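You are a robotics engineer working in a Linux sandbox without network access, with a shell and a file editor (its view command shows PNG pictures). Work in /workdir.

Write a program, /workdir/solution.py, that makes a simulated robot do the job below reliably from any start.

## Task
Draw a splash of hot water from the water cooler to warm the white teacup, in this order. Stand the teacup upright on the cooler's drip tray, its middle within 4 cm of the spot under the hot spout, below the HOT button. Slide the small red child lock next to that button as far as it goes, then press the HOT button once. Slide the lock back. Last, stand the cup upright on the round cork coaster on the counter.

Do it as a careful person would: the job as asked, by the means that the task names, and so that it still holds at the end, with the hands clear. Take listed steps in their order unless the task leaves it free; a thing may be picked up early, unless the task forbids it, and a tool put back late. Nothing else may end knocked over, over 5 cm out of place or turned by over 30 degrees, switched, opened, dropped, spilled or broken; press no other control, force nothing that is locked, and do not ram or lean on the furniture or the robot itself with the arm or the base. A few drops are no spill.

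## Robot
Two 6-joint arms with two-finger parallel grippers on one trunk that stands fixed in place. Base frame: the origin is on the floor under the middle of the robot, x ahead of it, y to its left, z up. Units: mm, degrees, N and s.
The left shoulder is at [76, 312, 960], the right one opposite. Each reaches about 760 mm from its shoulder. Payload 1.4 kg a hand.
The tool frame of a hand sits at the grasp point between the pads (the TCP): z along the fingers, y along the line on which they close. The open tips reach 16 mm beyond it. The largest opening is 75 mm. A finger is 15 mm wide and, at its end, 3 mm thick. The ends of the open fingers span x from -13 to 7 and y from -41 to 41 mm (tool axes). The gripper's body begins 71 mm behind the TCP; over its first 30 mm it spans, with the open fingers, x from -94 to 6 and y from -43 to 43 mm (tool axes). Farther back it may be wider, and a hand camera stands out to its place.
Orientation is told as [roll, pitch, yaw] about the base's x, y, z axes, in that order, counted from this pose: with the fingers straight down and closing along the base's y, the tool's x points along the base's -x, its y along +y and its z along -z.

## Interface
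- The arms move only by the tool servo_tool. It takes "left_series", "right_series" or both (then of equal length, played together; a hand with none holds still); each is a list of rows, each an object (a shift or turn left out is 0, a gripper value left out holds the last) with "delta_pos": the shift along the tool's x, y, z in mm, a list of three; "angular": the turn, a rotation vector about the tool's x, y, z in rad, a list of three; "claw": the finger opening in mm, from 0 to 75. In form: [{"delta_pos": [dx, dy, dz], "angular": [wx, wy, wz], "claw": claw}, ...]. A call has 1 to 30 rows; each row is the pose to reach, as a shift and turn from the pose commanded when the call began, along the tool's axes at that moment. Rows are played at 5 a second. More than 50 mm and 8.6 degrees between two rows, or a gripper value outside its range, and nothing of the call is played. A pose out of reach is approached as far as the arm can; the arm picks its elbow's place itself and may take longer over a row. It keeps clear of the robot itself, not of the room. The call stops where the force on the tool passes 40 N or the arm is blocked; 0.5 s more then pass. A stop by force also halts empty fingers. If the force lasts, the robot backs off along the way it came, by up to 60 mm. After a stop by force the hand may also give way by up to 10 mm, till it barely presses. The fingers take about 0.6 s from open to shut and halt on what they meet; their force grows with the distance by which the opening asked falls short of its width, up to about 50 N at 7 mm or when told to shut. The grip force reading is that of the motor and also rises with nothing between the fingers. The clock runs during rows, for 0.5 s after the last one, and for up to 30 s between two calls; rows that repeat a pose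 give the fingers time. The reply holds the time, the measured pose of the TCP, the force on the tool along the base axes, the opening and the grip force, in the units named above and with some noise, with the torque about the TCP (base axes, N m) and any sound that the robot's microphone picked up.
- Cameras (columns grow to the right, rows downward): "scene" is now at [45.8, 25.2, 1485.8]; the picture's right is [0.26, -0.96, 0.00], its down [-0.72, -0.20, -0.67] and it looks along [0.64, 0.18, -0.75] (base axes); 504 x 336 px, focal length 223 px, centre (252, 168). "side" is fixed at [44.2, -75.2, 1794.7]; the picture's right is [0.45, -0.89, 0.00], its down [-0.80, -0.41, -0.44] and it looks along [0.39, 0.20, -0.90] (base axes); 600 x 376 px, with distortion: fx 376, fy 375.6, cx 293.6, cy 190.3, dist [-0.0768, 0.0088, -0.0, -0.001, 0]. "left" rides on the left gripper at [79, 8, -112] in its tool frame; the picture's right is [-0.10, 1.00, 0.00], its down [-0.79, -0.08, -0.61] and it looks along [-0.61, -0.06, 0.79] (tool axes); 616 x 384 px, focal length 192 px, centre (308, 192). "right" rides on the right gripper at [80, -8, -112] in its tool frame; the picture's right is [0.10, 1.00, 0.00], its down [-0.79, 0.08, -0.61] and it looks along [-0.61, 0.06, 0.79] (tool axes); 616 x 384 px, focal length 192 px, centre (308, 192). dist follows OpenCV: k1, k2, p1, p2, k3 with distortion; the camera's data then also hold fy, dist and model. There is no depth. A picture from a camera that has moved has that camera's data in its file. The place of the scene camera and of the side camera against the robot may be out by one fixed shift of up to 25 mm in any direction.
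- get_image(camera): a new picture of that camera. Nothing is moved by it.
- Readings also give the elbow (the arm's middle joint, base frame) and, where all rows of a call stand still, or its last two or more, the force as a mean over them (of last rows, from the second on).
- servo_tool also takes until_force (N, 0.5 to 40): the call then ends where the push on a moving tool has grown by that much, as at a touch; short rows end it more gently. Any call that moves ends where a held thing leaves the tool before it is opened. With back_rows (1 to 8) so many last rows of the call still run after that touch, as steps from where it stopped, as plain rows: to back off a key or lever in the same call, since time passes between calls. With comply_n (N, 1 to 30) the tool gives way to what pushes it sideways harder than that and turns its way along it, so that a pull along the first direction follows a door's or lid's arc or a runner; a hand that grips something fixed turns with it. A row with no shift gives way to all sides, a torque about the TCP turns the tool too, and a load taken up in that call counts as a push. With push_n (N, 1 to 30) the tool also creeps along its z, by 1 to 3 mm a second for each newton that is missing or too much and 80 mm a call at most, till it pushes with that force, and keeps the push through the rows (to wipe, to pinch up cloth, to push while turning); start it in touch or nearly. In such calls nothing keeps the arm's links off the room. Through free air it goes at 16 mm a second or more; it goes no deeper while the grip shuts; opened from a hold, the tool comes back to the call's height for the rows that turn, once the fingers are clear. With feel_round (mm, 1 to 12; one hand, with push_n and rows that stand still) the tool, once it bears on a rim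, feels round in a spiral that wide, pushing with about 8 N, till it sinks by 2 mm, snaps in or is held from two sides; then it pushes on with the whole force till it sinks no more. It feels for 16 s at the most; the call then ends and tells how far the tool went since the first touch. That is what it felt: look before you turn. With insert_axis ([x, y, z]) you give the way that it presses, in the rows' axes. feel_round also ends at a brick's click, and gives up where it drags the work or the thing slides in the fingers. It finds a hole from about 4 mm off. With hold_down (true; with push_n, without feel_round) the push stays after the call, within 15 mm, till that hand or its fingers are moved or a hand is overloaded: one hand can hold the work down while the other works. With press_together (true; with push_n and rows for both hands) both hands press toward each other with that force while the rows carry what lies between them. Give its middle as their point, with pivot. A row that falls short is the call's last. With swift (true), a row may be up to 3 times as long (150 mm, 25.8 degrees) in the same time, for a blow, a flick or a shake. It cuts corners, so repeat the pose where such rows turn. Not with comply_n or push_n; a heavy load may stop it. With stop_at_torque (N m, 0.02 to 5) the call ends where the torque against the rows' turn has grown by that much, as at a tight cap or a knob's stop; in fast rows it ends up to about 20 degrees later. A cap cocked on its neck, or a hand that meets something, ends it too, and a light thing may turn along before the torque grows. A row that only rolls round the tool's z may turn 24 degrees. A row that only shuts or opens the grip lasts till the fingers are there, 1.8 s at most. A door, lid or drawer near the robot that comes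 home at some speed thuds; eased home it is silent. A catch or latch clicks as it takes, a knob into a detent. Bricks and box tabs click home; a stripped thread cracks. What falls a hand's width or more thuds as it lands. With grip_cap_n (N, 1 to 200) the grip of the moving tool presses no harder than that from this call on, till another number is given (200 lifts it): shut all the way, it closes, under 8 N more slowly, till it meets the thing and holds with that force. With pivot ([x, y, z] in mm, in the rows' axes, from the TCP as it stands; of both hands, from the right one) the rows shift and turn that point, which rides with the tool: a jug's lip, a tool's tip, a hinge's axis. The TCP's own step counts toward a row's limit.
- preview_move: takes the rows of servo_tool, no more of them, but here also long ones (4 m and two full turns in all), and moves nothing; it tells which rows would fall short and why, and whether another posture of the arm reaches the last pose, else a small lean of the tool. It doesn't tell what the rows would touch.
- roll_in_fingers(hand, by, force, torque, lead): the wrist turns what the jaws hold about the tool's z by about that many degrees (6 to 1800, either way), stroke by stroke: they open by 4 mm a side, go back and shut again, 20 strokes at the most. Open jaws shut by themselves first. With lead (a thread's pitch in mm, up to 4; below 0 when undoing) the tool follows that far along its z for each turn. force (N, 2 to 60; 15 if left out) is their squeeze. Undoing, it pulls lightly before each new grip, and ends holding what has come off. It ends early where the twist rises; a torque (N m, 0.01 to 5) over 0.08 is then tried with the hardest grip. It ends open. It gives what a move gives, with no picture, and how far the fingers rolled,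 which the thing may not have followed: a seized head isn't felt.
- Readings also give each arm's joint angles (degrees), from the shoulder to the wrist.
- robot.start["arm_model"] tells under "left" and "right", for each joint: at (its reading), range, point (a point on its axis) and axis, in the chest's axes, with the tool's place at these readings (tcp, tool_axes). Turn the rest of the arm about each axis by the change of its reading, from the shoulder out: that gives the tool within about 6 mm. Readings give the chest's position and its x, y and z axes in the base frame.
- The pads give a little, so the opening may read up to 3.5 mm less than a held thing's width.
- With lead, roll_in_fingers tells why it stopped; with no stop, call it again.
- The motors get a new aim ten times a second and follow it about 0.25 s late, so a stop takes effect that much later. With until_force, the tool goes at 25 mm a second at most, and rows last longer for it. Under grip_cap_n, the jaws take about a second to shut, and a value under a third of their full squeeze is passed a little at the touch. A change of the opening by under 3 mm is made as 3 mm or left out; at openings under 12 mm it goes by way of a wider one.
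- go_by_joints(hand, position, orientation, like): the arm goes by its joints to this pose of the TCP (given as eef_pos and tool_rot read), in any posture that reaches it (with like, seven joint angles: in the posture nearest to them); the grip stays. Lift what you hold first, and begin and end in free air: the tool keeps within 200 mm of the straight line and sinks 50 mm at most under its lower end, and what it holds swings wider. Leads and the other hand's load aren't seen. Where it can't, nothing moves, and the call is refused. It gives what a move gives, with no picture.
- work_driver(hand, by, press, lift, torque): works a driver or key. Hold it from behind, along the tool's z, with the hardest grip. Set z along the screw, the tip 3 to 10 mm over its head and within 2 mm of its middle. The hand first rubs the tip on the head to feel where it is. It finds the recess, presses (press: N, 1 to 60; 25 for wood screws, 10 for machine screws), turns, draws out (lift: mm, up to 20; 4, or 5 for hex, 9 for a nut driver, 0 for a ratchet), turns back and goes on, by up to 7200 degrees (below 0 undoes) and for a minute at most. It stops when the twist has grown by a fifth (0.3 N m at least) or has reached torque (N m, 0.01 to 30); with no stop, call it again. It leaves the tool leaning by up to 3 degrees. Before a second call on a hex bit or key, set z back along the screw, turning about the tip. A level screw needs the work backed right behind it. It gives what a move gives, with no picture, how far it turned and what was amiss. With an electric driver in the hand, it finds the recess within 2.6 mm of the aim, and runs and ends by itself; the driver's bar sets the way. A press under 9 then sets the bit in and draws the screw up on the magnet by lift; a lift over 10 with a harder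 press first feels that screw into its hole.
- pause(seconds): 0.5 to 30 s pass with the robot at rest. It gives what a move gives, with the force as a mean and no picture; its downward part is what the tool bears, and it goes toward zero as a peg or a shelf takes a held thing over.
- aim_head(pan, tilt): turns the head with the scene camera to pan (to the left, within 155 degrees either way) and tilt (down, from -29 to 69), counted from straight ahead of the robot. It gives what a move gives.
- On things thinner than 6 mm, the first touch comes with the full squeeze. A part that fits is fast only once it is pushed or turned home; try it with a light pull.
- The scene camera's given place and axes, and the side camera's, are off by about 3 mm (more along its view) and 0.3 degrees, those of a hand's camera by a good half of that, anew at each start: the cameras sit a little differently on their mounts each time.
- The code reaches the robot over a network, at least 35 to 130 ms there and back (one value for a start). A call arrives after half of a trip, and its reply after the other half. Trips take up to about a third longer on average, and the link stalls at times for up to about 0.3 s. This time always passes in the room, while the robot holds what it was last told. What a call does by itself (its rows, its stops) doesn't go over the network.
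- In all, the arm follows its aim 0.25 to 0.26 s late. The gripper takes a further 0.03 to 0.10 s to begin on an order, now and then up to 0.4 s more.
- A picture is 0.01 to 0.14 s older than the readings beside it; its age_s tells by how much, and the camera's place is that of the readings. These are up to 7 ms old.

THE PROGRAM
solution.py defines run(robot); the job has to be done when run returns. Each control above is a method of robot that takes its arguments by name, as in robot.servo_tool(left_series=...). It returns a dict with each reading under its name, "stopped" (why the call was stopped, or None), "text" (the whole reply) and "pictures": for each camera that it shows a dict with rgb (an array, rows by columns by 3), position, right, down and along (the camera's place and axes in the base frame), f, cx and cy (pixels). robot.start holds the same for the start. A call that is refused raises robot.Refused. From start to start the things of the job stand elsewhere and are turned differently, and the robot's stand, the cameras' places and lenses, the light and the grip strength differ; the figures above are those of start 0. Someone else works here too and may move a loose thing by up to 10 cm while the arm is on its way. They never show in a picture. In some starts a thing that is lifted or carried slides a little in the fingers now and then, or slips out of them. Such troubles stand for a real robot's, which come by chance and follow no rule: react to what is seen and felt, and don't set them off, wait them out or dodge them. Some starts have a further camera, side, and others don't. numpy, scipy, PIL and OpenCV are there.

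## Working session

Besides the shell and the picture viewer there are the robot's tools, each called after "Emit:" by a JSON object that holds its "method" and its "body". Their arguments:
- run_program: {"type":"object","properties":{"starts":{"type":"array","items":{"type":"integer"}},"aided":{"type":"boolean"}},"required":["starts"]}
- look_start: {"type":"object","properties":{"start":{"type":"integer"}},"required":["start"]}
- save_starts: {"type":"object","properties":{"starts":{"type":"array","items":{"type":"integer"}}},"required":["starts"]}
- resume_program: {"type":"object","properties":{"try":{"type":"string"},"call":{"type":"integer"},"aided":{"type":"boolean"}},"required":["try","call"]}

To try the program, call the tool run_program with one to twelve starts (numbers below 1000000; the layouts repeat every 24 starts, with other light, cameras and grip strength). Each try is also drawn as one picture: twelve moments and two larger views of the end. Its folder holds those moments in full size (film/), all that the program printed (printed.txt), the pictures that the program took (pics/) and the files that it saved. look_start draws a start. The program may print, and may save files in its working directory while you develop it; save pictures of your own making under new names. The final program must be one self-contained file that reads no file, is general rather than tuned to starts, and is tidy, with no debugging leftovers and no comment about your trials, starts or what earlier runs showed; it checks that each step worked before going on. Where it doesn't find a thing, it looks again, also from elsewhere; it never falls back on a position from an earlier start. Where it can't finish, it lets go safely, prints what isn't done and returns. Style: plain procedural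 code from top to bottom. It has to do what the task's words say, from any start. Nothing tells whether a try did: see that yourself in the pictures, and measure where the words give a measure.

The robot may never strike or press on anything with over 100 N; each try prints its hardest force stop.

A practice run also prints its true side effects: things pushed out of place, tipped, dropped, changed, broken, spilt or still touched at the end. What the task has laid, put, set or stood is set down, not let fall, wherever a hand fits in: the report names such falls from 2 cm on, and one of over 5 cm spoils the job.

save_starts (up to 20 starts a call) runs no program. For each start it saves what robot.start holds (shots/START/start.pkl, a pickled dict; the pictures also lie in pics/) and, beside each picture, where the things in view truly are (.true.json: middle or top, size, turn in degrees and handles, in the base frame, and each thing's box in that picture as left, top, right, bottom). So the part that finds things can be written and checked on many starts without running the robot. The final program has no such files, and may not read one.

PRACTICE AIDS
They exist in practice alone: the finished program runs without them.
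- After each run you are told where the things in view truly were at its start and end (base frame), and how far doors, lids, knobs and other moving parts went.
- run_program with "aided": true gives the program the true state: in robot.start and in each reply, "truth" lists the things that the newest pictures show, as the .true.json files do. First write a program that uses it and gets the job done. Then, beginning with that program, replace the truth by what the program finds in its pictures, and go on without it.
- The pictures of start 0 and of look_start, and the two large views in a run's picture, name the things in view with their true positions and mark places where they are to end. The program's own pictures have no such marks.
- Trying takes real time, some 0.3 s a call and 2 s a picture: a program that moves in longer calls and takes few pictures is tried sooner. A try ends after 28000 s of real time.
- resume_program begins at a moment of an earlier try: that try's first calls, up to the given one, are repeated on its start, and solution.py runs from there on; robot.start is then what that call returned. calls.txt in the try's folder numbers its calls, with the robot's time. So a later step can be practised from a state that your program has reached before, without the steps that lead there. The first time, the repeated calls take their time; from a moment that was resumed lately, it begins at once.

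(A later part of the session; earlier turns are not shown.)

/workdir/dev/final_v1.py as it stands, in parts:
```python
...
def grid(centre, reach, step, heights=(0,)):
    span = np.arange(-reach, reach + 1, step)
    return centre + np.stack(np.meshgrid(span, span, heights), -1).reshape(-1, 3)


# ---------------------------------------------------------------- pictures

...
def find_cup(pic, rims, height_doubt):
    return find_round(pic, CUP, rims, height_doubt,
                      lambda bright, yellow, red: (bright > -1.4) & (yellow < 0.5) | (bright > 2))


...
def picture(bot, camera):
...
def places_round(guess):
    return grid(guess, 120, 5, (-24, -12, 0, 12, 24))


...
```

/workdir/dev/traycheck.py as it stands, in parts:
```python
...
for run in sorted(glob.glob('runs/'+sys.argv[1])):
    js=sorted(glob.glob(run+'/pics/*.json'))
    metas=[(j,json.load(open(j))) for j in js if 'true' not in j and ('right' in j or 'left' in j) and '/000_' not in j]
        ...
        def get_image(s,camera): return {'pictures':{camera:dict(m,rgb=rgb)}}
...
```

Emit:
{"method": "resume_program", "body": {"try": "026_start1007", "call": 208, "aided": true}}

```text
start 1007: the program ran to its end; ended at 239 s after 6 calls; force stops 0; side effects: teacup is still touched; picture: runs/033_start1007/film.png
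truly, at the start (base frame, mm): teacup middle [472.0, 257.0, 941.0], turned -107.0 degrees; tray under the hot spout top [585.0, -180.0, 600.0], turned -90.0 degrees; water cooler child lock middle [512.0, -115.0, 900.0], slid to -0.0 (shut 0.0, open 22.0); water cooler hot button middle [516.0, -180.0, 900.0], slid to -0.0 (shut 0.0, open 3.0); cork coaster middle [559.0, 411.0, 913.0], turned -117.0 degrees; water cooler cold button middle [516.0, -300.0, 900.0], slid to -0.0 (shut 0.0, open 3.0); dishwasher start button middle [316.0, 731.0, 815.0], slid to -0.0 (shut 0.0, open 3.0); water bill envelope middle [510.0, 666.0, 911.0], turned 20.0 degrees; end cabinet drawer middle [518.0, 429.0, 776.0], slid to 0.0 (shut 0.0, open 420.0); power bill envelope middle [540.0, 686.0, 914.0], turned -10.0 degrees; dishwasher cancel button middle [316.0, 801.0, 815.0], slid to -0.0 (shut 0.0, open 3.0); empty five-gallon jug middle [690.0, -250.0, 1242.0], turned 0.0 degrees
truly, at the end (base frame, mm): teacup middle [415.0, -175.0, 669.0], turned -180.0 degrees; tray under the hot spout top [585.0, -180.0, 600.0], turned -90.0 degrees; water cooler child lock middle [512.0, -115.0, 900.0], slid to -0.0 (shut 0.0, open 22.0); water cooler hot button middle [516.0, -180.0, 900.0], slid to -0.0 (shut 0.0, open 3.0); cork coaster middle [559.0, 411.0, 913.0], turned -117.0 degrees; water cooler cold button middle [516.0, -300.0, 900.0], slid to -0.0 (shut 0.0, open 3.0); dishwasher start button middle [316.0, 731.0, 815.0], slid to -0.0 (shut 0.0, open 3.0); water bill envelope middle [510.0, 666.0, 911.0], turned 20.0 degrees; dishwasher cancel button middle [316.0, 801.0, 815.0], slid to -0.0 (shut 0.0, open 3.0); power bill envelope middle [540.0, 686.0, 914.0],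 turned -10.0 degrees; end cabinet drawer middle [518.0, 429.0, 776.0], slid to 0.0 (shut 0.0, open 420.0); water cooler door middle [530.0, -241.0, 289.0], turned to 0.0 degrees (shut 0.0, open 100.0)
truly, parts that move: water cooler child lock slides from 0 (shut) to 22 (open) mm: -0 at the start, -0 to -0 on the way, -0 at the end; water cooler hot button slides from 0 (shut) to 3 (open) mm: -0 at the start, -0 to -0 on the way, -0 at the end; water cooler cold button slides from 0 (shut) to 3 (open) mm: -0 at the start, -0 to -0 on the way, -0 at the end; dishwasher start button slides from 0 (shut) to 3 (open) mm: -0 at the start, -0 to -0 on the way, -0 at the end; end cabinet drawer slides from 0 (shut) to 420 (open) mm: 0 at the start, 0 to 0 on the way, 0 at the end; dishwasher cancel button slides from 0 (shut) to 3 (open) mm: -0 at the start, -0 to -0 on the way, -0 at the end; water cooler door turns from 0 (shut) to 100 (open) degrees: 0 at the start, 0 to 0 on the way, 0 at the end
back 10.9 None [ 366. -179.  670.] [([414.0, -175.0, 666.0], 3)]
up 10.9 None [ 365. -180.  673.] [([415.0, -175.0, 669.0], 3)]
side 10.9 None [ 365. -180.  673.] [([415.0, -175.0, 669.0], 3)]
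```

```bash
cd /workdir && cp dev/final_v1.py solution.py && cmp solution.py runs/032_start1023/solution.py && echo restored
```

```text
restored
```

```bash
cd /workdir && cat > solution.py <<'E'
import numpy as np
from scipy.spatial.transform import Rotation
def run(robot):
    s = robot.start
    A = Rotation.from_euler("xyz", s["right_tool_rot"], degrees=True).as_matrix() @ np.diag([-1., 1, -1])
    for name, v in (('up', [0, 0, 1]), ('side', [0, .9, .4]), ('slant', [-.4, 0, .9])):
        d = A.T @ np.array(v, float) * 45
        rows = [{"delta_pos": (d * k).tolist()} for k in [1, 2, 2, 1, 0, 0] * 4]
        r = robot.servo_tool(right_series=rows)
        t = [t for t in robot.get_image(camera='right').get('truth', []) if t['name'] == 'teacup']
        print(name, r['clock'], r['right_opening'], r['stopped'], np.round(r['right_eef_pos']), [(x['centre'], x['tilt']) for x in t], [l[:90] for l in r['text'].split('\n') if 'short' in l])
E
```

```text
(no output)
```

Emit:
{"method": "resume_program", "body": {"try": "026_start1007", "call": 208, "aided": true}}

```text
start 1007: the program ran to its end; ended at 252 s after 6 calls; force stops 0; side effects: teacup is still touched; picture: runs/034_start1007/film.png
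truly, at the start (base frame, mm): teacup middle [472.0, 257.0, 941.0], turned -107.0 degrees; tray under the hot spout top [585.0, -180.0, 600.0], turned -90.0 degrees; water cooler child lock middle [512.0, -115.0, 900.0], slid to -0.0 (shut 0.0, open 22.0); water cooler hot button middle [516.0, -180.0, 900.0], slid to -0.0 (shut 0.0, open 3.0); cork coaster middle [559.0, 411.0, 913.0], turned -117.0 degrees; water cooler cold button middle [516.0, -300.0, 900.0], slid to -0.0 (shut 0.0, open 3.0); dishwasher start button middle [316.0, 731.0, 815.0], slid to -0.0 (shut 0.0, open 3.0); water bill envelope middle [510.0, 666.0, 911.0], turned 20.0 degrees; end cabinet drawer middle [518.0, 429.0, 776.0], slid to 0.0 (shut 0.0, open 420.0); power bill envelope middle [540.0, 686.0, 914.0], turned -10.0 degrees; dishwasher cancel button middle [316.0, 801.0, 815.0], slid to -0.0 (shut 0.0, open 3.0); empty five-gallon jug middle [690.0, -250.0, 1242.0], turned 0.0 degrees
truly, at the end (base frame, mm): teacup middle [468.0, -174.0, 656.0], turned -179.0 degrees; tray under the hot spout top [585.0, -180.0, 600.0], turned -90.0 degrees; water cooler child lock middle [512.0, -115.0, 900.0], slid to -0.0 (shut 0.0, open 22.0); water cooler hot button middle [516.0, -180.0, 900.0], slid to -0.0 (shut 0.0, open 3.0); cork coaster middle [559.0, 411.0, 913.0], turned -117.0 degrees; water cooler cold button middle [516.0, -300.0, 900.0], slid to -0.0 (shut 0.0, open 3.0); dishwasher start button middle [316.0, 731.0, 815.0], slid to -0.0 (shut 0.0, open 3.0); water bill envelope middle [510.0, 666.0, 911.0], turned 20.0 degrees; dishwasher cancel button middle [316.0, 801.0, 815.0], slid to -0.0 (shut 0.0, open 3.0); power bill envelope middle [540.0, 686.0, 914.0],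 turned -10.0 degrees; water cooler door middle [530.0, -241.0, 289.0], turned to 0.0 degrees (shut 0.0, open 100.0); end cabinet drawer middle [518.0, 429.0, 776.0], slid to 0.0 (shut 0.0, open 420.0)
truly, parts that move: water cooler child lock slides from 0 (shut) to 22 (open) mm: -0 at the start, -0 to -0 on the way, -0 at the end; water cooler hot button slides from 0 (shut) to 3 (open) mm: -0 at the start, -0 to -0 on the way, -0 at the end; water cooler cold button slides from 0 (shut) to 3 (open) mm: -0 at the start, -0 to -0 on the way, -0 at the end; dishwasher start button slides from 0 (shut) to 3 (open) mm: -0 at the start, -0 to -0 on the way, -0 at the end; end cabinet drawer slides from 0 (shut) to 420 (open) mm: 0 at the start, 0 to 0 on the way, 0 at the end; dishwasher cancel button slides from 0 (shut) to 3 (open) mm: -0 at the start, -0 to -0 on the way, -0 at the end; water cooler door turns from 0 (shut) to 100 (open) degrees: 0 at the start, 0 to 0 on the way, 0 at the end
up 241.4 10.9 None [ 422. -182.  674.] [([469.0, -178.0, 665.0], 5)] []
side 246.8 10.9 None [ 426. -180.  676.] [([471.0, -177.0, 659.0], 16)] []
slant 252.3 10.6 None [ 424. -178.  676.] [([467.0, -174.0, 656.0], 19)] []
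```

```bash
cd /workdir && cp dev/final_v1.py solution.py && cmp solution.py runs/032_start1023/solution.py && echo restored
```

```text
restored
```

```bash
cd /workdir && python - <<'E'
import glob,json,cv2,numpy as np,importlib.util
sp=importlib.util.spec_from_file_location('s','dev/final_v1.py');S=importlib.util.module_from_spec(sp);sp.loader.exec_module(S)
from types import SimpleNamespace as N
def load(j):
    m=json.load(open(j));rgb=cv2.imread(j[:-4]+'png')[...,::-1].copy()
    class R:
        def get_image(s,camera): return {'pictures':{camera:dict(m,rgb=rgb)}}
    return S.picture(N(robot=R()),'scene' if 'scene' in j else 'right')
for r in ('026_start1000','032_start1012','032_start1020'):
    js=[j for j in sorted(glob.glob('runs/'+r+'/pics/*.json')) if '/000_' not in j]
    print(r,' '.join(j.split('/')[-1][:-5].replace('_scene','s').replace('_right','r').replace('_left','l') for j in js))
    for j in [j for j in js if 'scene' in j][1:3]:
        f=S.find_cup(load(j),S.grid(np.array([450.,330,972]),200,8),0.1);print('  ',j[-14:-5],f and np.round(f.top))
E
```

```text
026_start1000 008s 015r 023s 027l 031l 048s 051l 055l 083l 093r 110r 112r 115r 132r 140r 175r 178r 193r 226r 234s 244r 259r 261r 263r 287l 293s 296l 299l 308l 310l 312l 333l
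   023_scene [337. 290. 972.]
   048_scene [365. 358. 972.]
032_start1012 008s 015r 023s 028l 032l 050s 055l 059l 083l 094r 096r 112r 114r 116r 134r 141r 175r 178r 192r 229r 237s 246r 261r 263r 265r 288l 295s 299l 302l 304l 314l 316l 318l 340l
   023_scene [357. 270. 972.]
   050_scene [400. 223. 972.]
032_start1020 009s 016r 019r 028s 032l 035l 061l 071r 085s 090l 101r 103r 119r 121r 124r 140r 148r 184r 188r 205r 242r 249s 258r 273r 275r 277r 301l 307s 311l 314l 323l 325l 327l 344l
   028_scene [345. 282. 972.]
   085_scene [335. 273. 972.]
```

```bash
cd /workdir && python - <<'E'
import glob,json,cv2,numpy as np,importlib.util
sp=importlib.util.spec_from_file_location('s','dev/final_v1.py');S=importlib.util.module_from_spec(sp);sp.loader.exec_module(S)
from types import SimpleNamespace as N
def load(j):
    m=json.load(open(j));rgb=cv2.imread(j[:-4]+'png')[...,::-1].copy()
    class R:
        def get_image(s,camera): return {'pictures':{camera:dict(m,rgb=rgb)}}
    return S.picture(N(robot=R()),'scene' if 'scene' in j else 'right')
d='runs/032_start1020/pics/'
for n in ('061_left','071_right','090_left','101_right','103_right'):
    p=load(d+n+'.json');f=S.find_cup(p,S.places_round(np.array([340.,270,972])),40)
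    print(n,np.round(p['position']),f and (np.round(f.pose,1),round(f.quality,2)))
E
```

```text
061_left [ 249.  289. 1150.] (array([ 3.533e+02,  2.679e+02,  9.787e+02, -5.000e-01, -2.100e+00]), np.float64(1.66))
071_right [ 277.   63. 1042.] (array([343.4, 280. , 992. ,   2.9,  -2.1]), np.float64(0.91))
090_left [ 234.  291. 1143.] (array([ 3.520e+02,  2.696e+02,  9.793e+02, -2.000e-01, -2.100e+00]), np.float64(1.63))
101_right [ 290.   64. 1043.] (array([344.5, 281. , 991.4,   2.9,  -1.3]), np.float64(1.05))
103_right [ 278.   73. 1054.] (array([341.3, 282.5, 991.7,   3.6,  -1.9]), np.float64(1.12))
```

Emit:
{"method": "run_program", "body": {"starts": [1024,1025,1026,1027,1028,1029,1030,1031,1032,1033], "aided": false}}

```text
start 1024: the program ran to its end; ended at 368 s after 308 calls; force stops 0; side effects: none; picture: runs/035_start1024/film.png
truly, at the start (base frame, mm): teacup middle [335.0, 280.0, 941.0], turned -1.0 degrees; tray under the hot spout top [585.0, -180.0, 600.0], turned -90.0 degrees; water cooler child lock middle [512.0, -115.0, 900.0], slid to -0.0 (shut 0.0, open 22.0); water cooler hot button middle [516.0, -180.0, 900.0], slid to -0.0 (shut 0.0, open 3.0); cork coaster middle [541.0, 450.0, 913.0], turned 57.0 degrees; water cooler cold button middle [516.0, -300.0, 900.0], slid to -0.0 (shut 0.0, open 3.0); dishwasher start button middle [316.0, 731.0, 815.0], slid to -0.0 (shut 0.0, open 3.0); water bill envelope middle [510.0, 672.0, 911.0], turned 20.0 degrees; end cabinet drawer middle [518.0, 429.0, 776.0], slid to 0.0 (shut 0.0, open 420.0); power bill envelope middle [540.0, 692.0, 914.0], turned -10.0 degrees; dishwasher cancel button middle [316.0, 801.0, 815.0], slid to -0.0 (shut 0.0, open 3.0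); empty five-gallon jug middle [690.0, -250.0, 1242.0], turned 0.0 degrees
truly, at the end (base frame, mm): teacup middle [535.0, 447.0, 947.0], turned -161.0 degrees; tray under the hot spout top [585.0, -180.0, 600.0], turned -90.0 degrees; water cooler child lock middle [512.0, -115.0, 900.0], slid to -0.0 (shut 0.0, open 22.0); water cooler hot button middle [516.0, -180.0, 900.0], slid to -0.0 (shut 0.0, open 3.0); cork coaster middle [541.0, 450.0, 913.0], turned 57.0 degrees; dishwasher start button middle [316.0, 731.0, 815.0], slid to -0.0 (shut 0.0, open 3.0); water bill envelope middle [510.0, 672.0, 911.0], turned 20.0 degrees; dishwasher cancel button middle [316.0, 801.0, 815.0], slid to -0.0 (shut 0.0, open 3.0); water cooler cold button middle [516.0, -300.0, 900.0], slid to -0.0 (shut 0.0, open 3.0); power bill envelope middle [540.0, 692.0, 914.0], turned -10.0 degrees; end cabinet drawer middle [518.0, 429.0, 776.0], slid to 0.0 (shut 0.0, open 420.0)
truly, parts that move: water cooler child lock slides from 0 (shut) to 22 (open) mm: -0 at the start, -0 to 22 on the way, -0 at the end; water cooler hot button slides from 0 (shut) to 3 (open) mm: -0 at the start, -0 to 3 on the way, -0 at the end; water cooler cold button slides from 0 (shut) to 3 (open) mm: -0 at the start, -0 to -0 on the way, -0 at the end; dishwasher start button slides from 0 (shut) to 3 (open) mm: -0 at the start, -0 to -0 on the way, -0 at the end; end cabinet drawer slides from 0 (shut) to 420 (open) mm: 0 at the start, 0 to 0 on the way, 0 at the end; dishwasher cancel button slides from 0 (shut) to 3 (open) mm: -0 at the start, -0 to -0 on the way, -0 at the end; water cooler door turns from 0 (shut) to 100 (open) degrees: 0 at the start, 0 to 0 on the way, 0 at the end
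Trouble: the fingers missed the cup.
Done: the cup stands on the coaster with its splash of hot water.

start 1025: the program ran to its end; ended at 351 s after 295 calls; force stops 0; side effects: none; picture: runs/035_start1025/film.png
truly, at the start (base frame, mm): teacup middle [495.0, 205.0, 941.0], turned 102.0 degrees; tray under the hot spout top [585.0, -230.0, 600.0], turned -90.0 degrees; water cooler child lock middle [512.0, -165.0, 900.0], slid to -0.0 (shut 0.0, open 22.0); water cooler hot button middle [516.0, -230.0, 900.0], slid to -0.0 (shut 0.0, open 3.0); cork coaster middle [492.0, 342.0, 913.0], turned -167.0 degrees; water cooler cold button middle [516.0, -350.0, 900.0], slid to -0.0 (shut 0.0, open 3.0); water bill envelope middle [464.0, 550.0, 911.0], turned 20.0 degrees; power bill envelope middle [494.0, 570.0, 914.0], turned -10.0 degrees; dishwasher start button middle [316.0, 681.0, 815.0], slid to -0.0 (shut 0.0, open 3.0); dishwasher cancel button middle [316.0, 751.0, 815.0], slid to -0.0 (shut 0.0, open 3.0); end cabinet drawer middle [518.0, 379.0, 776.0], slid to 0.0 (shut 0.0, open 420.0); empty five-gallon jug middle [690.0, -300.0, 1242.0], turned 0.0 degrees
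truly, at the end (base frame, mm): teacup middle [491.0, 346.0, 947.0], turned -175.0 degrees; tray under the hot spout top [585.0, -230.0, 600.0], turned -90.0 degrees; water cooler child lock middle [512.0, -165.0, 900.0], slid to -0.0 (shut 0.0, open 22.0); water cooler hot button middle [516.0, -230.0, 900.0], slid to -0.0 (shut 0.0, open 3.0); cork coaster middle [492.0, 342.0, 913.0], turned -167.0 degrees; water bill envelope middle [464.0, 550.0, 911.0], turned 20.0 degrees; dishwasher start button middle [316.0, 681.0, 815.0], slid to -0.0 (shut 0.0, open 3.0); power bill envelope middle [494.0, 570.0, 914.0], turned -10.0 degrees; water cooler cold button middle [516.0, -350.0, 900.0], slid to -0.0 (shut 0.0, open 3.0); end cabinet drawer middle [518.0, 379.0, 776.0], slid to 0.0 (shut 0.0, open 420.0)
truly, parts that move: water cooler child lock slides from 0 (shut) to 22 (open) mm: -0 at the start, -0 to 22 on the way, -0 at the end; water cooler hot button slides from 0 (shut) to 3 (open) mm: -0 at the start, -0 to 3 on the way, -0 at the end; water cooler cold button slides from 0 (shut) to 3 (open) mm: -0 at the start, -0 to -0 on the way, -0 at the end; dishwasher start button slides from 0 (shut) to 3 (open) mm: -0 at the start, -0 to -0 on the way, -0 at the end; dishwasher cancel button slides from 0 (shut) to 3 (open) mm: -0 at the start, -0 to -0 on the way, -0 at the end; end cabinet drawer slides from 0 (shut) to 420 (open) mm: 0 at the start, 0 to 0 on the way, 0 at the end; water cooler door turns from 0 (shut) to 100 (open) degrees: 0 at the start, 0 to 0 on the way, 0 at the end
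Done: the cup stands on the coaster with its splash of hot water.

start 1026: the program ran to its end; ended at 354 s after 294 calls; force stops 0; side effects: none; picture: runs/035_start1026/film.png
truly, at the start (base frame, mm): teacup middle [556.0, 256.0, 941.0], turned 176.0 degrees; tray under the hot spout top [585.0, -180.0, 600.0], turned -90.0 degrees; water cooler child lock middle [512.0, -115.0, 900.0], slid to -0.0 (shut 0.0, open 22.0); water cooler hot button middle [516.0, -180.0, 900.0], slid to -0.0 (shut 0.0, open 3.0); cork coaster middle [535.0, 425.0, 913.0], turned 35.0 degrees; water cooler cold button middle [516.0, -300.0, 900.0], slid to -0.0 (shut 0.0, open 3.0); dishwasher start button middle [316.0, 731.0, 815.0], slid to -0.0 (shut 0.0, open 3.0); water bill envelope middle [551.0, 600.0, 911.0], turned 20.0 degrees; end cabinet drawer middle [518.0, 429.0, 776.0], slid to 0.0 (shut 0.0, open 420.0); power bill envelope middle [581.0, 620.0, 914.0], turned -10.0 degrees; dishwasher cancel button middle [316.0, 801.0, 815.0], slid to -0.0 (shut 0.0, open 3.0); empty five-gallon jug middle [690.0, -250.0, 1242.0], turned 0.0 degrees
truly, at the end (base frame, mm): teacup middle [530.0, 421.0, 947.0], turned -164.0 degrees; tray under the hot spout top [585.0, -180.0, 600.0], turned -90.0 degrees; water cooler child lock middle [512.0, -115.0, 900.0], slid to -0.0 (shut 0.0, open 22.0); water cooler hot button middle [516.0, -180.0, 900.0], slid to -0.0 (shut 0.0, open 3.0); cork coaster middle [535.0, 425.0, 913.0], turned 35.0 degrees; dishwasher start button middle [316.0, 731.0, 815.0], slid to -0.0 (shut 0.0, open 3.0); water bill envelope middle [551.0, 600.0, 911.0], turned 20.0 degrees; water cooler cold button middle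 [516.0, -300.0, 900.0], slid to -0.0 (shut 0.0, open 3.0); power bill envelope middle [581.0, 620.0, 914.0], turned -10.0 degrees; end cabinet drawer middle [518.0, 429.0, 776.0], slid to 0.0 (shut 0.0, open 420.0)
truly, parts that move: water cooler child lock slides from 0 (shut) to 22 (open) mm: -0 at the start, -0 to 22 on the way, -0 at the end; water cooler hot button slides from 0 (shut) to 3 (open) mm: -0 at the start, -0 to 3 on the way, -0 at the end; water cooler cold button slides from 0 (shut) to 3 (open) mm: -0 at the start, -0 to -0 on the way, -0 at the end; dishwasher start button slides from 0 (shut) to 3 (open) mm: -0 at the start, -0 to -0 on the way, -0 at the end; end cabinet drawer slides from 0 (shut) to 420 (open) mm: 0 at the start, 0 to 0 on the way, 0 at the end; dishwasher cancel button slides from 0 (shut) to 3 (open) mm: -0 at the start, -0 to -0 on the way, -0 at the end; water cooler door turns from 0 (shut) to 100 (open) degrees: 0 at the start, 0 to 0 on the way, 0 at the end
Done: the cup stands on the coaster with its splash of hot water.

start 1027: the program ran to its end; ended at 460 s after 401 calls; force stops 0; side effects: spilled 48 ml or g; teacup was dropped, not set down; something was spilt; picture: runs/035_start1027/film.png
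truly, at the start (base frame, mm): teacup middle [501.0, 245.0, 941.0], turned -14.0 degrees; tray under the hot spout top [585.0, -180.0, 600.0], turned -90.0 degrees; water cooler child lock middle [512.0, -115.0, 900.0], slid to -0.0 (shut 0.0, open 22.0); water cooler hot button middle [516.0, -180.0, 900.0], slid to -0.0 (shut 0.0, open 3.0); cork coaster middle [425.0, 420.0, 913.0], turned -100.0 degrees; water cooler cold button middle [516.0, -300.0, 900.0], slid to -0.0 (shut 0.0, open 3.0); dishwasher start button middle [316.0, 731.0, 815.0], slid to -0.0 (shut 0.0, open 3.0); end cabinet drawer middle [518.0, 429.0, 776.0], slid to 0.0 (shut 0.0, open 420.0); water bill envelope middle [581.0, 600.0, 911.0], turned 20.0 degrees; dishwasher cancel button middle [316.0, 801.0, 815.0], slid to -0.0 (shut 0.0, open 3.0); empty five-gallon jug middle [690.0, -250.0, 1242.0], turned 0.0 degrees; power bill envelope middle [611.0, 620.0, 914.0], turned -10.0 degrees
truly, at the end (base frame, mm): teacup middle [463.0, -249.0, 31.0], turned -138.0 degrees; tray under the hot spout top [585.0, -180.0, 600.0], turned -90.0 degrees; water cooler child lock middle [512.0, -115.0, 900.0], slid to -0.0 (shut 0.0, open 22.0); water cooler hot button middle [516.0, -180.0, 900.0], slid to -0.0 (shut 0.0, open 3.0); cork coaster middle [425.0, 420.0, 913.0], turned -100.0 degrees; water bill envelope middle [581.0, 600.0, 911.0], turned 20.0 degrees; water cooler cold button middle [516.0, -300.0, 900.0], slid to -0.0 (shut 0.0, open 3.0); end cabinet drawer middle [518.0, 429.0, 776.0], slid to 0.0 (shut 0.0, open 420.0); power bill envelope middle [611.0, 620.0, 914.0], turned -10.0 degrees
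truly, parts that move: water cooler child lock slides from 0 (shut) to 22 (open) mm: -0 at the start, -0 to 22 on the way, -0 at the end; water cooler hot button slides from 0 (shut) to 3 (open) mm: -0 at the start, -0 to 3 on the way, -0 at the end; water cooler cold button slides from 0 (shut) to 3 (open) mm: -0 at the start, -0 to -0 on the way, -0 at the end; dishwasher start button slides from 0 (shut) to 3 (open) mm: -0 at the start, -0 to -0 on the way, -0 at the end; end cabinet drawer slides from 0 (shut) to 420 (open) mm: 0 at the start, 0 to 0 on the way, 0 at the end; dishwasher cancel button slides from 0 (shut) to 3 (open) mm: -0 at the start, -0 to -0 on the way, -0 at the end; water cooler door turns from 0 (shut) to 100 (open) degrees: 0 at the start, 0 to 0 on the way, 0 at the end
Trouble: the cup slipped out of the fingers.
Trouble: the right hand did not see the cup.
Trouble: the right hand did not see the cup.
Trouble: the right hand did not see the cup.
Trouble: the right hand did not see the cup.
Trouble: the right hand did not see the cup.
Not done: stand the cup on the coaster

start 1028: the program ran to its end; ended at 260 s after 230 calls; force stops 0; side effects: none; picture: runs/035_start1028/film.png
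truly, at the start (base frame, mm): teacup middle [434.0, -291.0, 941.0], turned 116.0 degrees; tray under the hot spout top [286.0, -753.0, 600.0], turned -135.0 degrees; water cooler child lock middle [281.0, -656.0, 900.0], slid to -0.0 (shut 0.0, open 22.0); water cooler hot button middle [238.0, -704.0, 900.0], slid to -0.0 (shut 0.0, open 3.0); cork coaster middle [600.0, -142.0, 913.0], turned 140.0 degrees; water cooler cold button middle [153.0, -789.0, 900.0], slid to -0.0 (shut 0.0, open 3.0); dishwasher start button middle [740.0, 81.0, 815.0], slid to -0.0 (shut 0.0, open 3.0)
truly, at the end (base frame, mm): teacup middle [598.0, -147.0, 947.0], turned -163.0 degrees; tray under the hot spout top [286.0, -753.0, 600.0], turned -135.0 degrees; water cooler child lock middle [281.0, -656.0, 900.0], slid to -0.0 (shut 0.0, open 22.0); water cooler hot button middle [238.0, -704.0, 900.0], slid to -0.0 (shut 0.0, open 3.0); cork coaster middle [600.0, -142.0, 913.0], turned 140.0 degrees; water cooler cold button middle [153.0, -789.0, 900.0], slid to -0.0 (shut 0.0, open 3.0); empty five-gallon jug middle [311.0, -877.0, 1242.0], turned -45.0 degrees
truly, parts that move: water cooler child lock slides from 0 (shut) to 22 (open) mm: -0 at the start, -0 to 22 on the way, -0 at the end; water cooler hot button slides from 0 (shut) to 3 (open) mm: -0 at the start, -0 to 3 on the way, -0 at the end; water cooler cold button slides from 0 (shut) to 3 (open) mm: -0 at the start, -0 to -0 on the way, -0 at the end; dishwasher start button slides from 0 (shut) to 3 (open) mm: -0 at the start, -0 to -0 on the way, -0 at the end; end cabinet drawer slides from 0 (shut) to 420 (open) mm: 0 at the start, 0 to 0 on the way, 0 at the end; water cooler door turns from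 0 (shut) to 100 (open) degrees: 0 at the start, 0 to 0 on the way, 0 at the end
Done: the cup stands on the coaster with its splash of hot water.

start 1029: the program ran to its end; ended at 360 s after 306 calls; force stops 0; side effects: none; picture: runs/035_start1029/film.png
truly, at the start (base frame, mm): teacup middle [486.0, 236.0, 941.0], turned 177.0 degrees; tray under the hot spout top [585.0, -180.0, 600.0], turned -90.0 degrees; water cooler child lock middle [512.0, -115.0, 900.0], slid to -0.0 (shut 0.0, open 22.0); water cooler hot button middle [516.0, -180.0, 900.0], slid to -0.0 (shut 0.0, open 3.0); cork coaster middle [540.0, 413.0, 913.0], turned -139.0 degrees; water cooler cold button middle [516.0, -300.0, 900.0], slid to -0.0 (shut 0.0, open 3.0); dishwasher start button middle [316.0, 731.0, 815.0], slid to -0.0 (shut 0.0, open 3.0); water bill envelope middle [549.0, 600.0, 911.0], turned 20.0 degrees; end cabinet drawer middle [518.0, 429.0, 776.0], slid to 0.0 (shut 0.0, open 420.0); power bill envelope middle [579.0, 620.0, 914.0], turned -10.0 degrees; dishwasher cancel button middle [316.0, 801.0, 815.0], slid to -0.0 (shut 0.0, open 3.0); empty five-gallon jug middle [690.0, -250.0, 1242.0], turned 0.0 degrees
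truly, at the end (base frame, mm): teacup middle [531.0, 408.0, 947.0], turned -167.0 degrees; tray under the hot spout top [585.0, -180.0, 600.0], turned -90.0 degrees; water cooler child lock middle [512.0, -115.0, 900.0], slid to -0.0 (shut 0.0, open 22.0); water cooler hot button middle [516.0, -180.0, 900.0], slid to -0.0 (shut 0.0, open 3.0); cork coaster middle [540.0, 413.0, 913.0], turned -139.0 degrees; dishwasher start button middle [316.0, 731.0, 815.0], slid to -0.0 (shut 0.0, open 3.0); water bill envelope middle [549.0, 600.0, 911.0], turned 20.0 degrees; power bill envelope middle [579.0, 620.0, 914.0], turned -10.0 degrees; end cabinet drawer middle [518.0, 429.0, 776.0], slid to 0.0 (shut 0.0, open 420.0); water cooler cold button middle [516.0, -300.0, 900.0], slid to -0.0 (shut 0.0, open 3.0)
truly, parts that move: water cooler child lock slides from 0 (shut) to 22 (open) mm: -0 at the start, -0 to 22 on the way, -0 at the end; water cooler hot button slides from 0 (shut) to 3 (open) mm: -0 at the start, -0 to 3 on the way, -0 at the end; water cooler cold button slides from 0 (shut) to 3 (open) mm: -0 at the start, -0 to -0 on the way, -0 at the end; dishwasher start button slides from 0 (shut) to 3 (open) mm: -0 at the start, -0 to -0 on the way, -0 at the end; end cabinet drawer slides from 0 (shut) to 420 (open) mm: 0 at the start, 0 to 0 on the way, 0 at the end; dishwasher cancel button slides from 0 (shut) to 3 (open) mm: -0 at the start, -0 to -0 on the way, -0 at the end; water cooler door turns from 0 (shut) to 100 (open) degrees: 0 at the start, 0 to 0 on the way, 0 at the end
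Done: the cup stands on the coaster with its splash of hot water.

start 1030: the program ran to its end; ended at 379 s after 318 calls; force stops 0; side effects: none; picture: runs/035_start1030/film.png
truly, at the start (base frame, mm): teacup middle [493.0, 265.0, 941.0], turned -70.0 degrees; tray under the hot spout top [585.0, -180.0, 600.0], turned -90.0 degrees; water cooler child lock middle [512.0, -115.0, 900.0], slid to -0.0 (shut 0.0, open 22.0); water cooler hot button middle [516.0, -180.0, 900.0], slid to -0.0 (shut 0.0, open 3.0); cork coaster middle [530.0, 447.0, 913.0], turned 24.0 degrees; water cooler cold button middle [516.0, -300.0, 900.0], slid to -0.0 (shut 0.0, open 3.0); dishwasher start button middle [316.0, 731.0, 815.0], slid to -0.0 (shut 0.0, open 3.0); water bill envelope middle [547.0, 600.0, 911.0], turned 20.0 degrees; end cabinet drawer middle [518.0, 429.0, 776.0], slid to 0.0 (shut 0.0, open 420.0); power bill envelope middle [577.0, 620.0, 914.0], turned -10.0 degrees; dishwasher cancel button middle [316.0, 801.0, 815.0], slid to -0.0 (shut 0.0, open 3.0); empty five-gallon jug middle [690.0, -250.0, 1242.0], turned 0.0 degrees
truly, at the end (base frame, mm): teacup middle [519.0, 449.0, 947.0], turned -163.0 degrees; tray under the hot spout top [585.0, -180.0, 600.0], turned -90.0 degrees; water cooler child lock middle [512.0, -115.0, 900.0], slid to -0.0 (shut 0.0, open 22.0); water cooler hot button middle [516.0, -180.0, 900.0], slid to -0.0 (shut 0.0, open 3.0); cork coaster middle [530.0, 447.0, 913.0], turned 24.0 degrees; dishwasher start button middle [316.0, 731.0, 815.0], slid to -0.0 (shut 0.0, open 3.0); water bill envelope middle [547.0, 600.0, 911.0], turned 20.0 degrees; water cooler cold button middle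 [516.0, -300.0, 900.0], slid to -0.0 (shut 0.0, open 3.0); power bill envelope middle [577.0, 620.0, 914.0], turned -10.0 degrees; end cabinet drawer middle [518.0, 429.0, 776.0], slid to 0.0 (shut 0.0, open 420.0)
truly, parts that move: water cooler child lock slides from 0 (shut) to 22 (open) mm: -0 at the start, -0 to 22 on the way, -0 at the end; water cooler hot button slides from 0 (shut) to 3 (open) mm: -0 at the start, -0 to 3 on the way, -0 at the end; water cooler cold button slides from 0 (shut) to 3 (open) mm: -0 at the start, -0 to -0 on the way, -0 at the end; dishwasher start button slides from 0 (shut) to 3 (open) mm: -0 at the start, -0 to -0 on the way, -0 at the end; end cabinet drawer slides from 0 (shut) to 420 (open) mm: 0 at the start, 0 to 0 on the way, 0 at the end; dishwasher cancel button slides from 0 (shut) to 3 (open) mm: -0 at the start, -0 to -0 on the way, -0 at the end; water cooler door turns from 0 (shut) to 100 (open) degrees: 0 at the start, 0 to 0 on the way, 0 at the end
Trouble: the cup slipped out of the fingers.
Done: the cup stands on the coaster with its splash of hot water.

start 1031: the program ran to its end; ended at 479 s after 384 calls; force stops 0; side effects: teacup tipped; teacup on the floor; spilled 75 ml or g; teacup was dropped, not set down; something was spilt; picture: runs/035_start1031/film.png
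truly, at the start (base frame, mm): teacup middle [472.0, 257.0, 941.0], turned -107.0 degrees; tray under the hot spout top [585.0, -180.0, 600.0], turned -90.0 degrees; water cooler child lock middle [512.0, -115.0, 900.0], slid to -0.0 (shut 0.0, open 22.0); water cooler hot button middle [516.0, -180.0, 900.0], slid to -0.0 (shut 0.0, open 3.0); cork coaster middle [559.0, 411.0, 913.0], turned -117.0 degrees; water cooler cold button middle [516.0, -300.0, 900.0], slid to -0.0 (shut 0.0, open 3.0); dishwasher start button middle [316.0, 731.0, 815.0], slid to -0.0 (shut 0.0, open 3.0); water bill envelope middle [510.0, 666.0, 911.0], turned 20.0 degrees; end cabinet drawer middle [518.0, 429.0, 776.0], slid to 0.0 (shut 0.0, open 420.0); power bill envelope middle [540.0, 686.0, 914.0], turned -10.0 degrees; dishwasher cancel button middle [316.0, 801.0, 815.0], slid to -0.0 (shut 0.0, open 3.0); empty five-gallon jug middle [690.0, -250.0, 1242.0], turned 0.0 degrees
truly, at the end (base frame, mm): teacup middle [-178.0, -360.0, 31.0], turned -40.0 degrees; tray under the hot spout top [585.0, -180.0, 600.0], turned -90.0 degrees; water cooler child lock middle [512.0, -115.0, 900.0], slid to -0.0 (shut 0.0, open 22.0); water cooler hot button middle [516.0, -180.0, 900.0], slid to -0.0 (shut 0.0, open 3.0); cork coaster middle [559.0, 411.0, 913.0], turned -117.0 degrees; water bill envelope middle [510.0, 666.0, 911.0], turned 20.0 degrees; power bill envelope middle [540.0, 686.0, 914.0], turned -10.0 degrees; water cooler cold button middle [516.0, -300.0, 900.0], slid to -0.0 (shut 0.0, open 3.0); end cabinet drawer middle [518.0, 429.0, 776.0], slid to 0.0 (shut 0.0, open 420.0)
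truly, parts that move: water cooler child lock slides from 0 (shut) to 22 (open) mm: -0 at the start, -0 to 22 on the way, -0 at the end; water cooler hot button slides from 0 (shut) to 3 (open) mm: -0 at the start, -0 to 3 on the way, -0 at the end; water cooler cold button slides from 0 (shut) to 3 (open) mm: -0 at the start, -0 to -0 on the way, -0 at the end; dishwasher start button slides from 0 (shut) to 3 (open) mm: -0 at the start, -0 to -0 on the way, -0 at the end; end cabinet drawer slides from 0 (shut) to 420 (open) mm: 0 at the start, 0 to 0 on the way, 0 at the end; dishwasher cancel button slides from 0 (shut) to 3 (open) mm: -0 at the start, -0 to -0 on the way, -0 at the end; water cooler door turns from 0 (shut) to 100 (open) degrees: 0 at the start, 0 to 0 on the way, 0 at the end
Trouble: the cup slipped out of the fingers.
Trouble: the right hand did not see the cup.
Trouble: the right hand did not see the cup.
Trouble: the right hand did not see the cup.
Trouble: the right hand did not see the cup.
Trouble: the right hand did not see the cup.
Not done: stand the cup on the coaster

start 1032: the program ran to its end; ended at 330 s after 291 calls; force stops 0; side effects: none; picture: runs/035_start1032/film.png
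truly, at the start (base frame, mm): teacup middle [387.0, 227.0, 941.0], turned -80.0 degrees; tray under the hot spout top [585.0, -230.0, 600.0], turned -90.0 degrees; water cooler child lock middle [512.0, -165.0, 900.0], slid to -0.0 (shut 0.0, open 22.0); water cooler hot button middle [516.0, -230.0, 900.0], slid to -0.0 (shut 0.0, open 3.0); cork coaster middle [527.0, 378.0, 913.0], turned 36.0 degrees; water bill envelope middle [465.0, 550.0, 911.0], turned 20.0 degrees; power bill envelope middle [495.0, 570.0, 914.0], turned -10.0 degrees; dishwasher start button middle [316.0, 681.0, 815.0], slid to -0.0 (shut 0.0, open 3.0); dishwasher cancel button middle [316.0, 751.0, 815.0], slid to -0.0 (shut 0.0, open 3.0); end cabinet drawer middle [518.0, 379.0, 776.0], slid to 0.0 (shut 0.0, open 420.0); empty five-gallon jug middle [690.0, -300.0, 1242.0], turned 0.0 degrees
truly, at the end (base frame, mm): teacup middle [522.0, 374.0, 947.0], turned -168.0 degrees; tray under the hot spout top [585.0, -230.0, 600.0], turned -90.0 degrees; water cooler child lock middle [512.0, -165.0, 900.0], slid to -0.0 (shut 0.0, open 22.0); water cooler hot button middle [516.0, -230.0, 900.0], slid to -0.0 (shut 0.0, open 3.0); cork coaster middle [527.0, 378.0, 913.0], turned 36.0 degrees; water bill envelope middle [465.0, 550.0, 911.0], turned 20.0 degrees; dishwasher start button middle [316.0, 681.0, 815.0], slid to -0.0 (shut 0.0, open 3.0); power bill envelope middle [495.0, 570.0, 914.0], turned -10.0 degrees; dishwasher cancel button middle [316.0, 751.0, 815.0], slid to -0.0 (shut 0.0, open 3.0); water cooler cold button middle [516.0, -350.0, 900.0], slid to -0.0 (shut 0.0, open 3.0); end cabinet drawer middle [518.0, 379.0, 776.0], slid to 0.0 (shut 0.0, open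 420.0)
truly, parts that move: water cooler child lock slides from 0 (shut) to 22 (open) mm: -0 at the start, -0 to 22 on the way, -0 at the end; water cooler hot button slides from 0 (shut) to 3 (open) mm: -0 at the start, -0 to 3 on the way, -0 at the end; dishwasher start button slides from 0 (shut) to 3 (open) mm: -0 at the start, -0 to -0 on the way, -0 at the end; dishwasher cancel button slides from 0 (shut) to 3 (open) mm: -0 at the start, -0 to -0 on the way, -0 at the end; end cabinet drawer slides from 0 (shut) to 420 (open) mm: 0 at the start, 0 to 0 on the way, 0 at the end; water cooler cold button slides from 0 (shut) to 3 (open) mm: -0 at the start, -0 to -0 on the way, -0 at the end; water cooler door turns from 0 (shut) to 100 (open) degrees: 0 at the start, 0 to 0 on the way, 0 at the end
Done: the cup stands on the coaster with its splash of hot water.

start 1033: the program ran to its end; ended at 351 s after 304 calls; force stops 0; side effects: none; picture: runs/035_start1033/film.png
truly, at the start (base frame, mm): teacup middle [379.0, 300.0, 941.0], turned 178.0 degrees; tray under the hot spout top [585.0, -180.0, 600.0], turned -90.0 degrees; water cooler child lock middle [512.0, -115.0, 900.0], slid to -0.0 (shut 0.0, open 22.0); water cooler hot button middle [516.0, -180.0, 900.0], slid to -0.0 (shut 0.0, open 3.0); cork coaster middle [469.0, 456.0, 913.0], turned 37.0 degrees; water cooler cold button middle [516.0, -300.0, 900.0], slid to -0.0 (shut 0.0, open 3.0); dishwasher start button middle [316.0, 731.0, 815.0], slid to -0.0 (shut 0.0, open 3.0); water bill envelope middle [510.0, 666.0, 911.0], turned 20.0 degrees; end cabinet drawer middle [518.0, 429.0, 776.0], slid to 0.0 (shut 0.0, open 420.0); power bill envelope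 middle [540.0, 686.0, 914.0], turned -10.0 degrees; dishwasher cancel button middle [316.0, 801.0, 815.0], slid to -0.0 (shut 0.0, open 3.0); empty five-gallon jug middle [690.0, -250.0, 1242.0], turned 0.0 degrees
truly, at the end (base frame, mm): teacup middle [467.0, 461.0, 947.0], turned -159.0 degrees; tray under the hot spout top [585.0, -180.0, 600.0], turned -90.0 degrees; water cooler child lock middle [512.0, -115.0, 900.0], slid to -0.0 (shut 0.0, open 22.0); water cooler hot button middle [516.0, -180.0, 900.0], slid to -0.0 (shut 0.0, open 3.0); cork coaster middle [469.0, 456.0, 913.0], turned 37.0 degrees; dishwasher start button middle [316.0, 731.0, 815.0], slid to -0.0 (shut 0.0, open 3.0); water bill envelope middle [510.0, 666.0, 911.0], turned 20.0 degrees; dishwasher cancel button middle [316.0, 801.0, 815.0], slid to -0.0 (shut 0.0, open 3.0); power bill envelope middle [540.0, 686.0, 914.0], turned -10.0 degrees; water cooler cold button middle [516.0, -300.0, 900.0], slid to -0.0 (shut 0.0, open 3.0); end cabinet drawer middle [518.0, 429.0, 776.0], slid to 0.0 (shut 0.0, open 420.0)
truly, parts that move: water cooler child lock slides from 0 (shut) to 22 (open) mm: -0 at the start, -0 to 22 on the way, -0 at the end; water cooler hot button slides from 0 (shut) to 3 (open) mm: -0 at the start, -0 to 3 on the way, -0 at the end; water cooler cold button slides from 0 (shut) to 3 (open) mm: -0 at the start, -0 to -0 on the way, -0 at the end; dishwasher start button slides from 0 (shut) to 3 (open) mm: -0 at the start, -0 to -0 on the way, -0 at the end; end cabinet drawer slides from 0 (shut) to 420 (open) mm: 0 at the start, 0 to 0 on the way, 0 at the end; dishwasher cancel button slides from 0 (shut) to 3 (open) mm: -0 at the start, -0 to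 -0 on the way, -0 at the end; water cooler door turns from 0 (shut) to 100 (open) degrees: 0 at the start, 0 to 0 on the way, 0 at the end
Done: the cup stands on the coaster with its splash of hot water.
```

```bash
cd /workdir && cmp solution.py dev/final_v1.py && echo same && ls && ls -d runs/* tries/* 2>/dev/null | tail -50
```

```text
same
dev
pics
ref.pkl
runs
shots
solution.py
src
src_bak2
src_bak3
src_bak4
start0
summ.py
view
runs/024_start124
runs/025_start152
runs/025_start153
runs/025_start154
runs/025_start155
runs/025_start156
runs/025_start157
runs/025_start158
runs/025_start159
runs/026_start1000
runs/026_start1001
runs/026_start1002
runs/026_start1003
runs/026_start1004
runs/026_start1005
runs/026_start1006
runs/026_start1007
runs/026_start1008
runs/026_start1009
runs/026_start1010
runs/026_start1011
runs/027_start1007
runs/028_start1007
runs/029_start1007
runs/030_start1007
runs/031_start1007
runs/032_start1012
runs/032_start1013
runs/032_start1014
runs/032_start1015
runs/032_start1016
runs/032_start1017
runs/032_start1018
runs/032_start1019
runs/032_start1020
runs/032_start1021
runs/032_start1022
runs/032_start1023
runs/033_start1007
runs/034_start1007
runs/035_start1024
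runs/035_start1025
runs/035_start1026
runs/035_start1027
runs/035_start1028
runs/035_start1029
runs/035_start1030
runs/035_start1031
runs/035_start1032
runs/035_start1033
```

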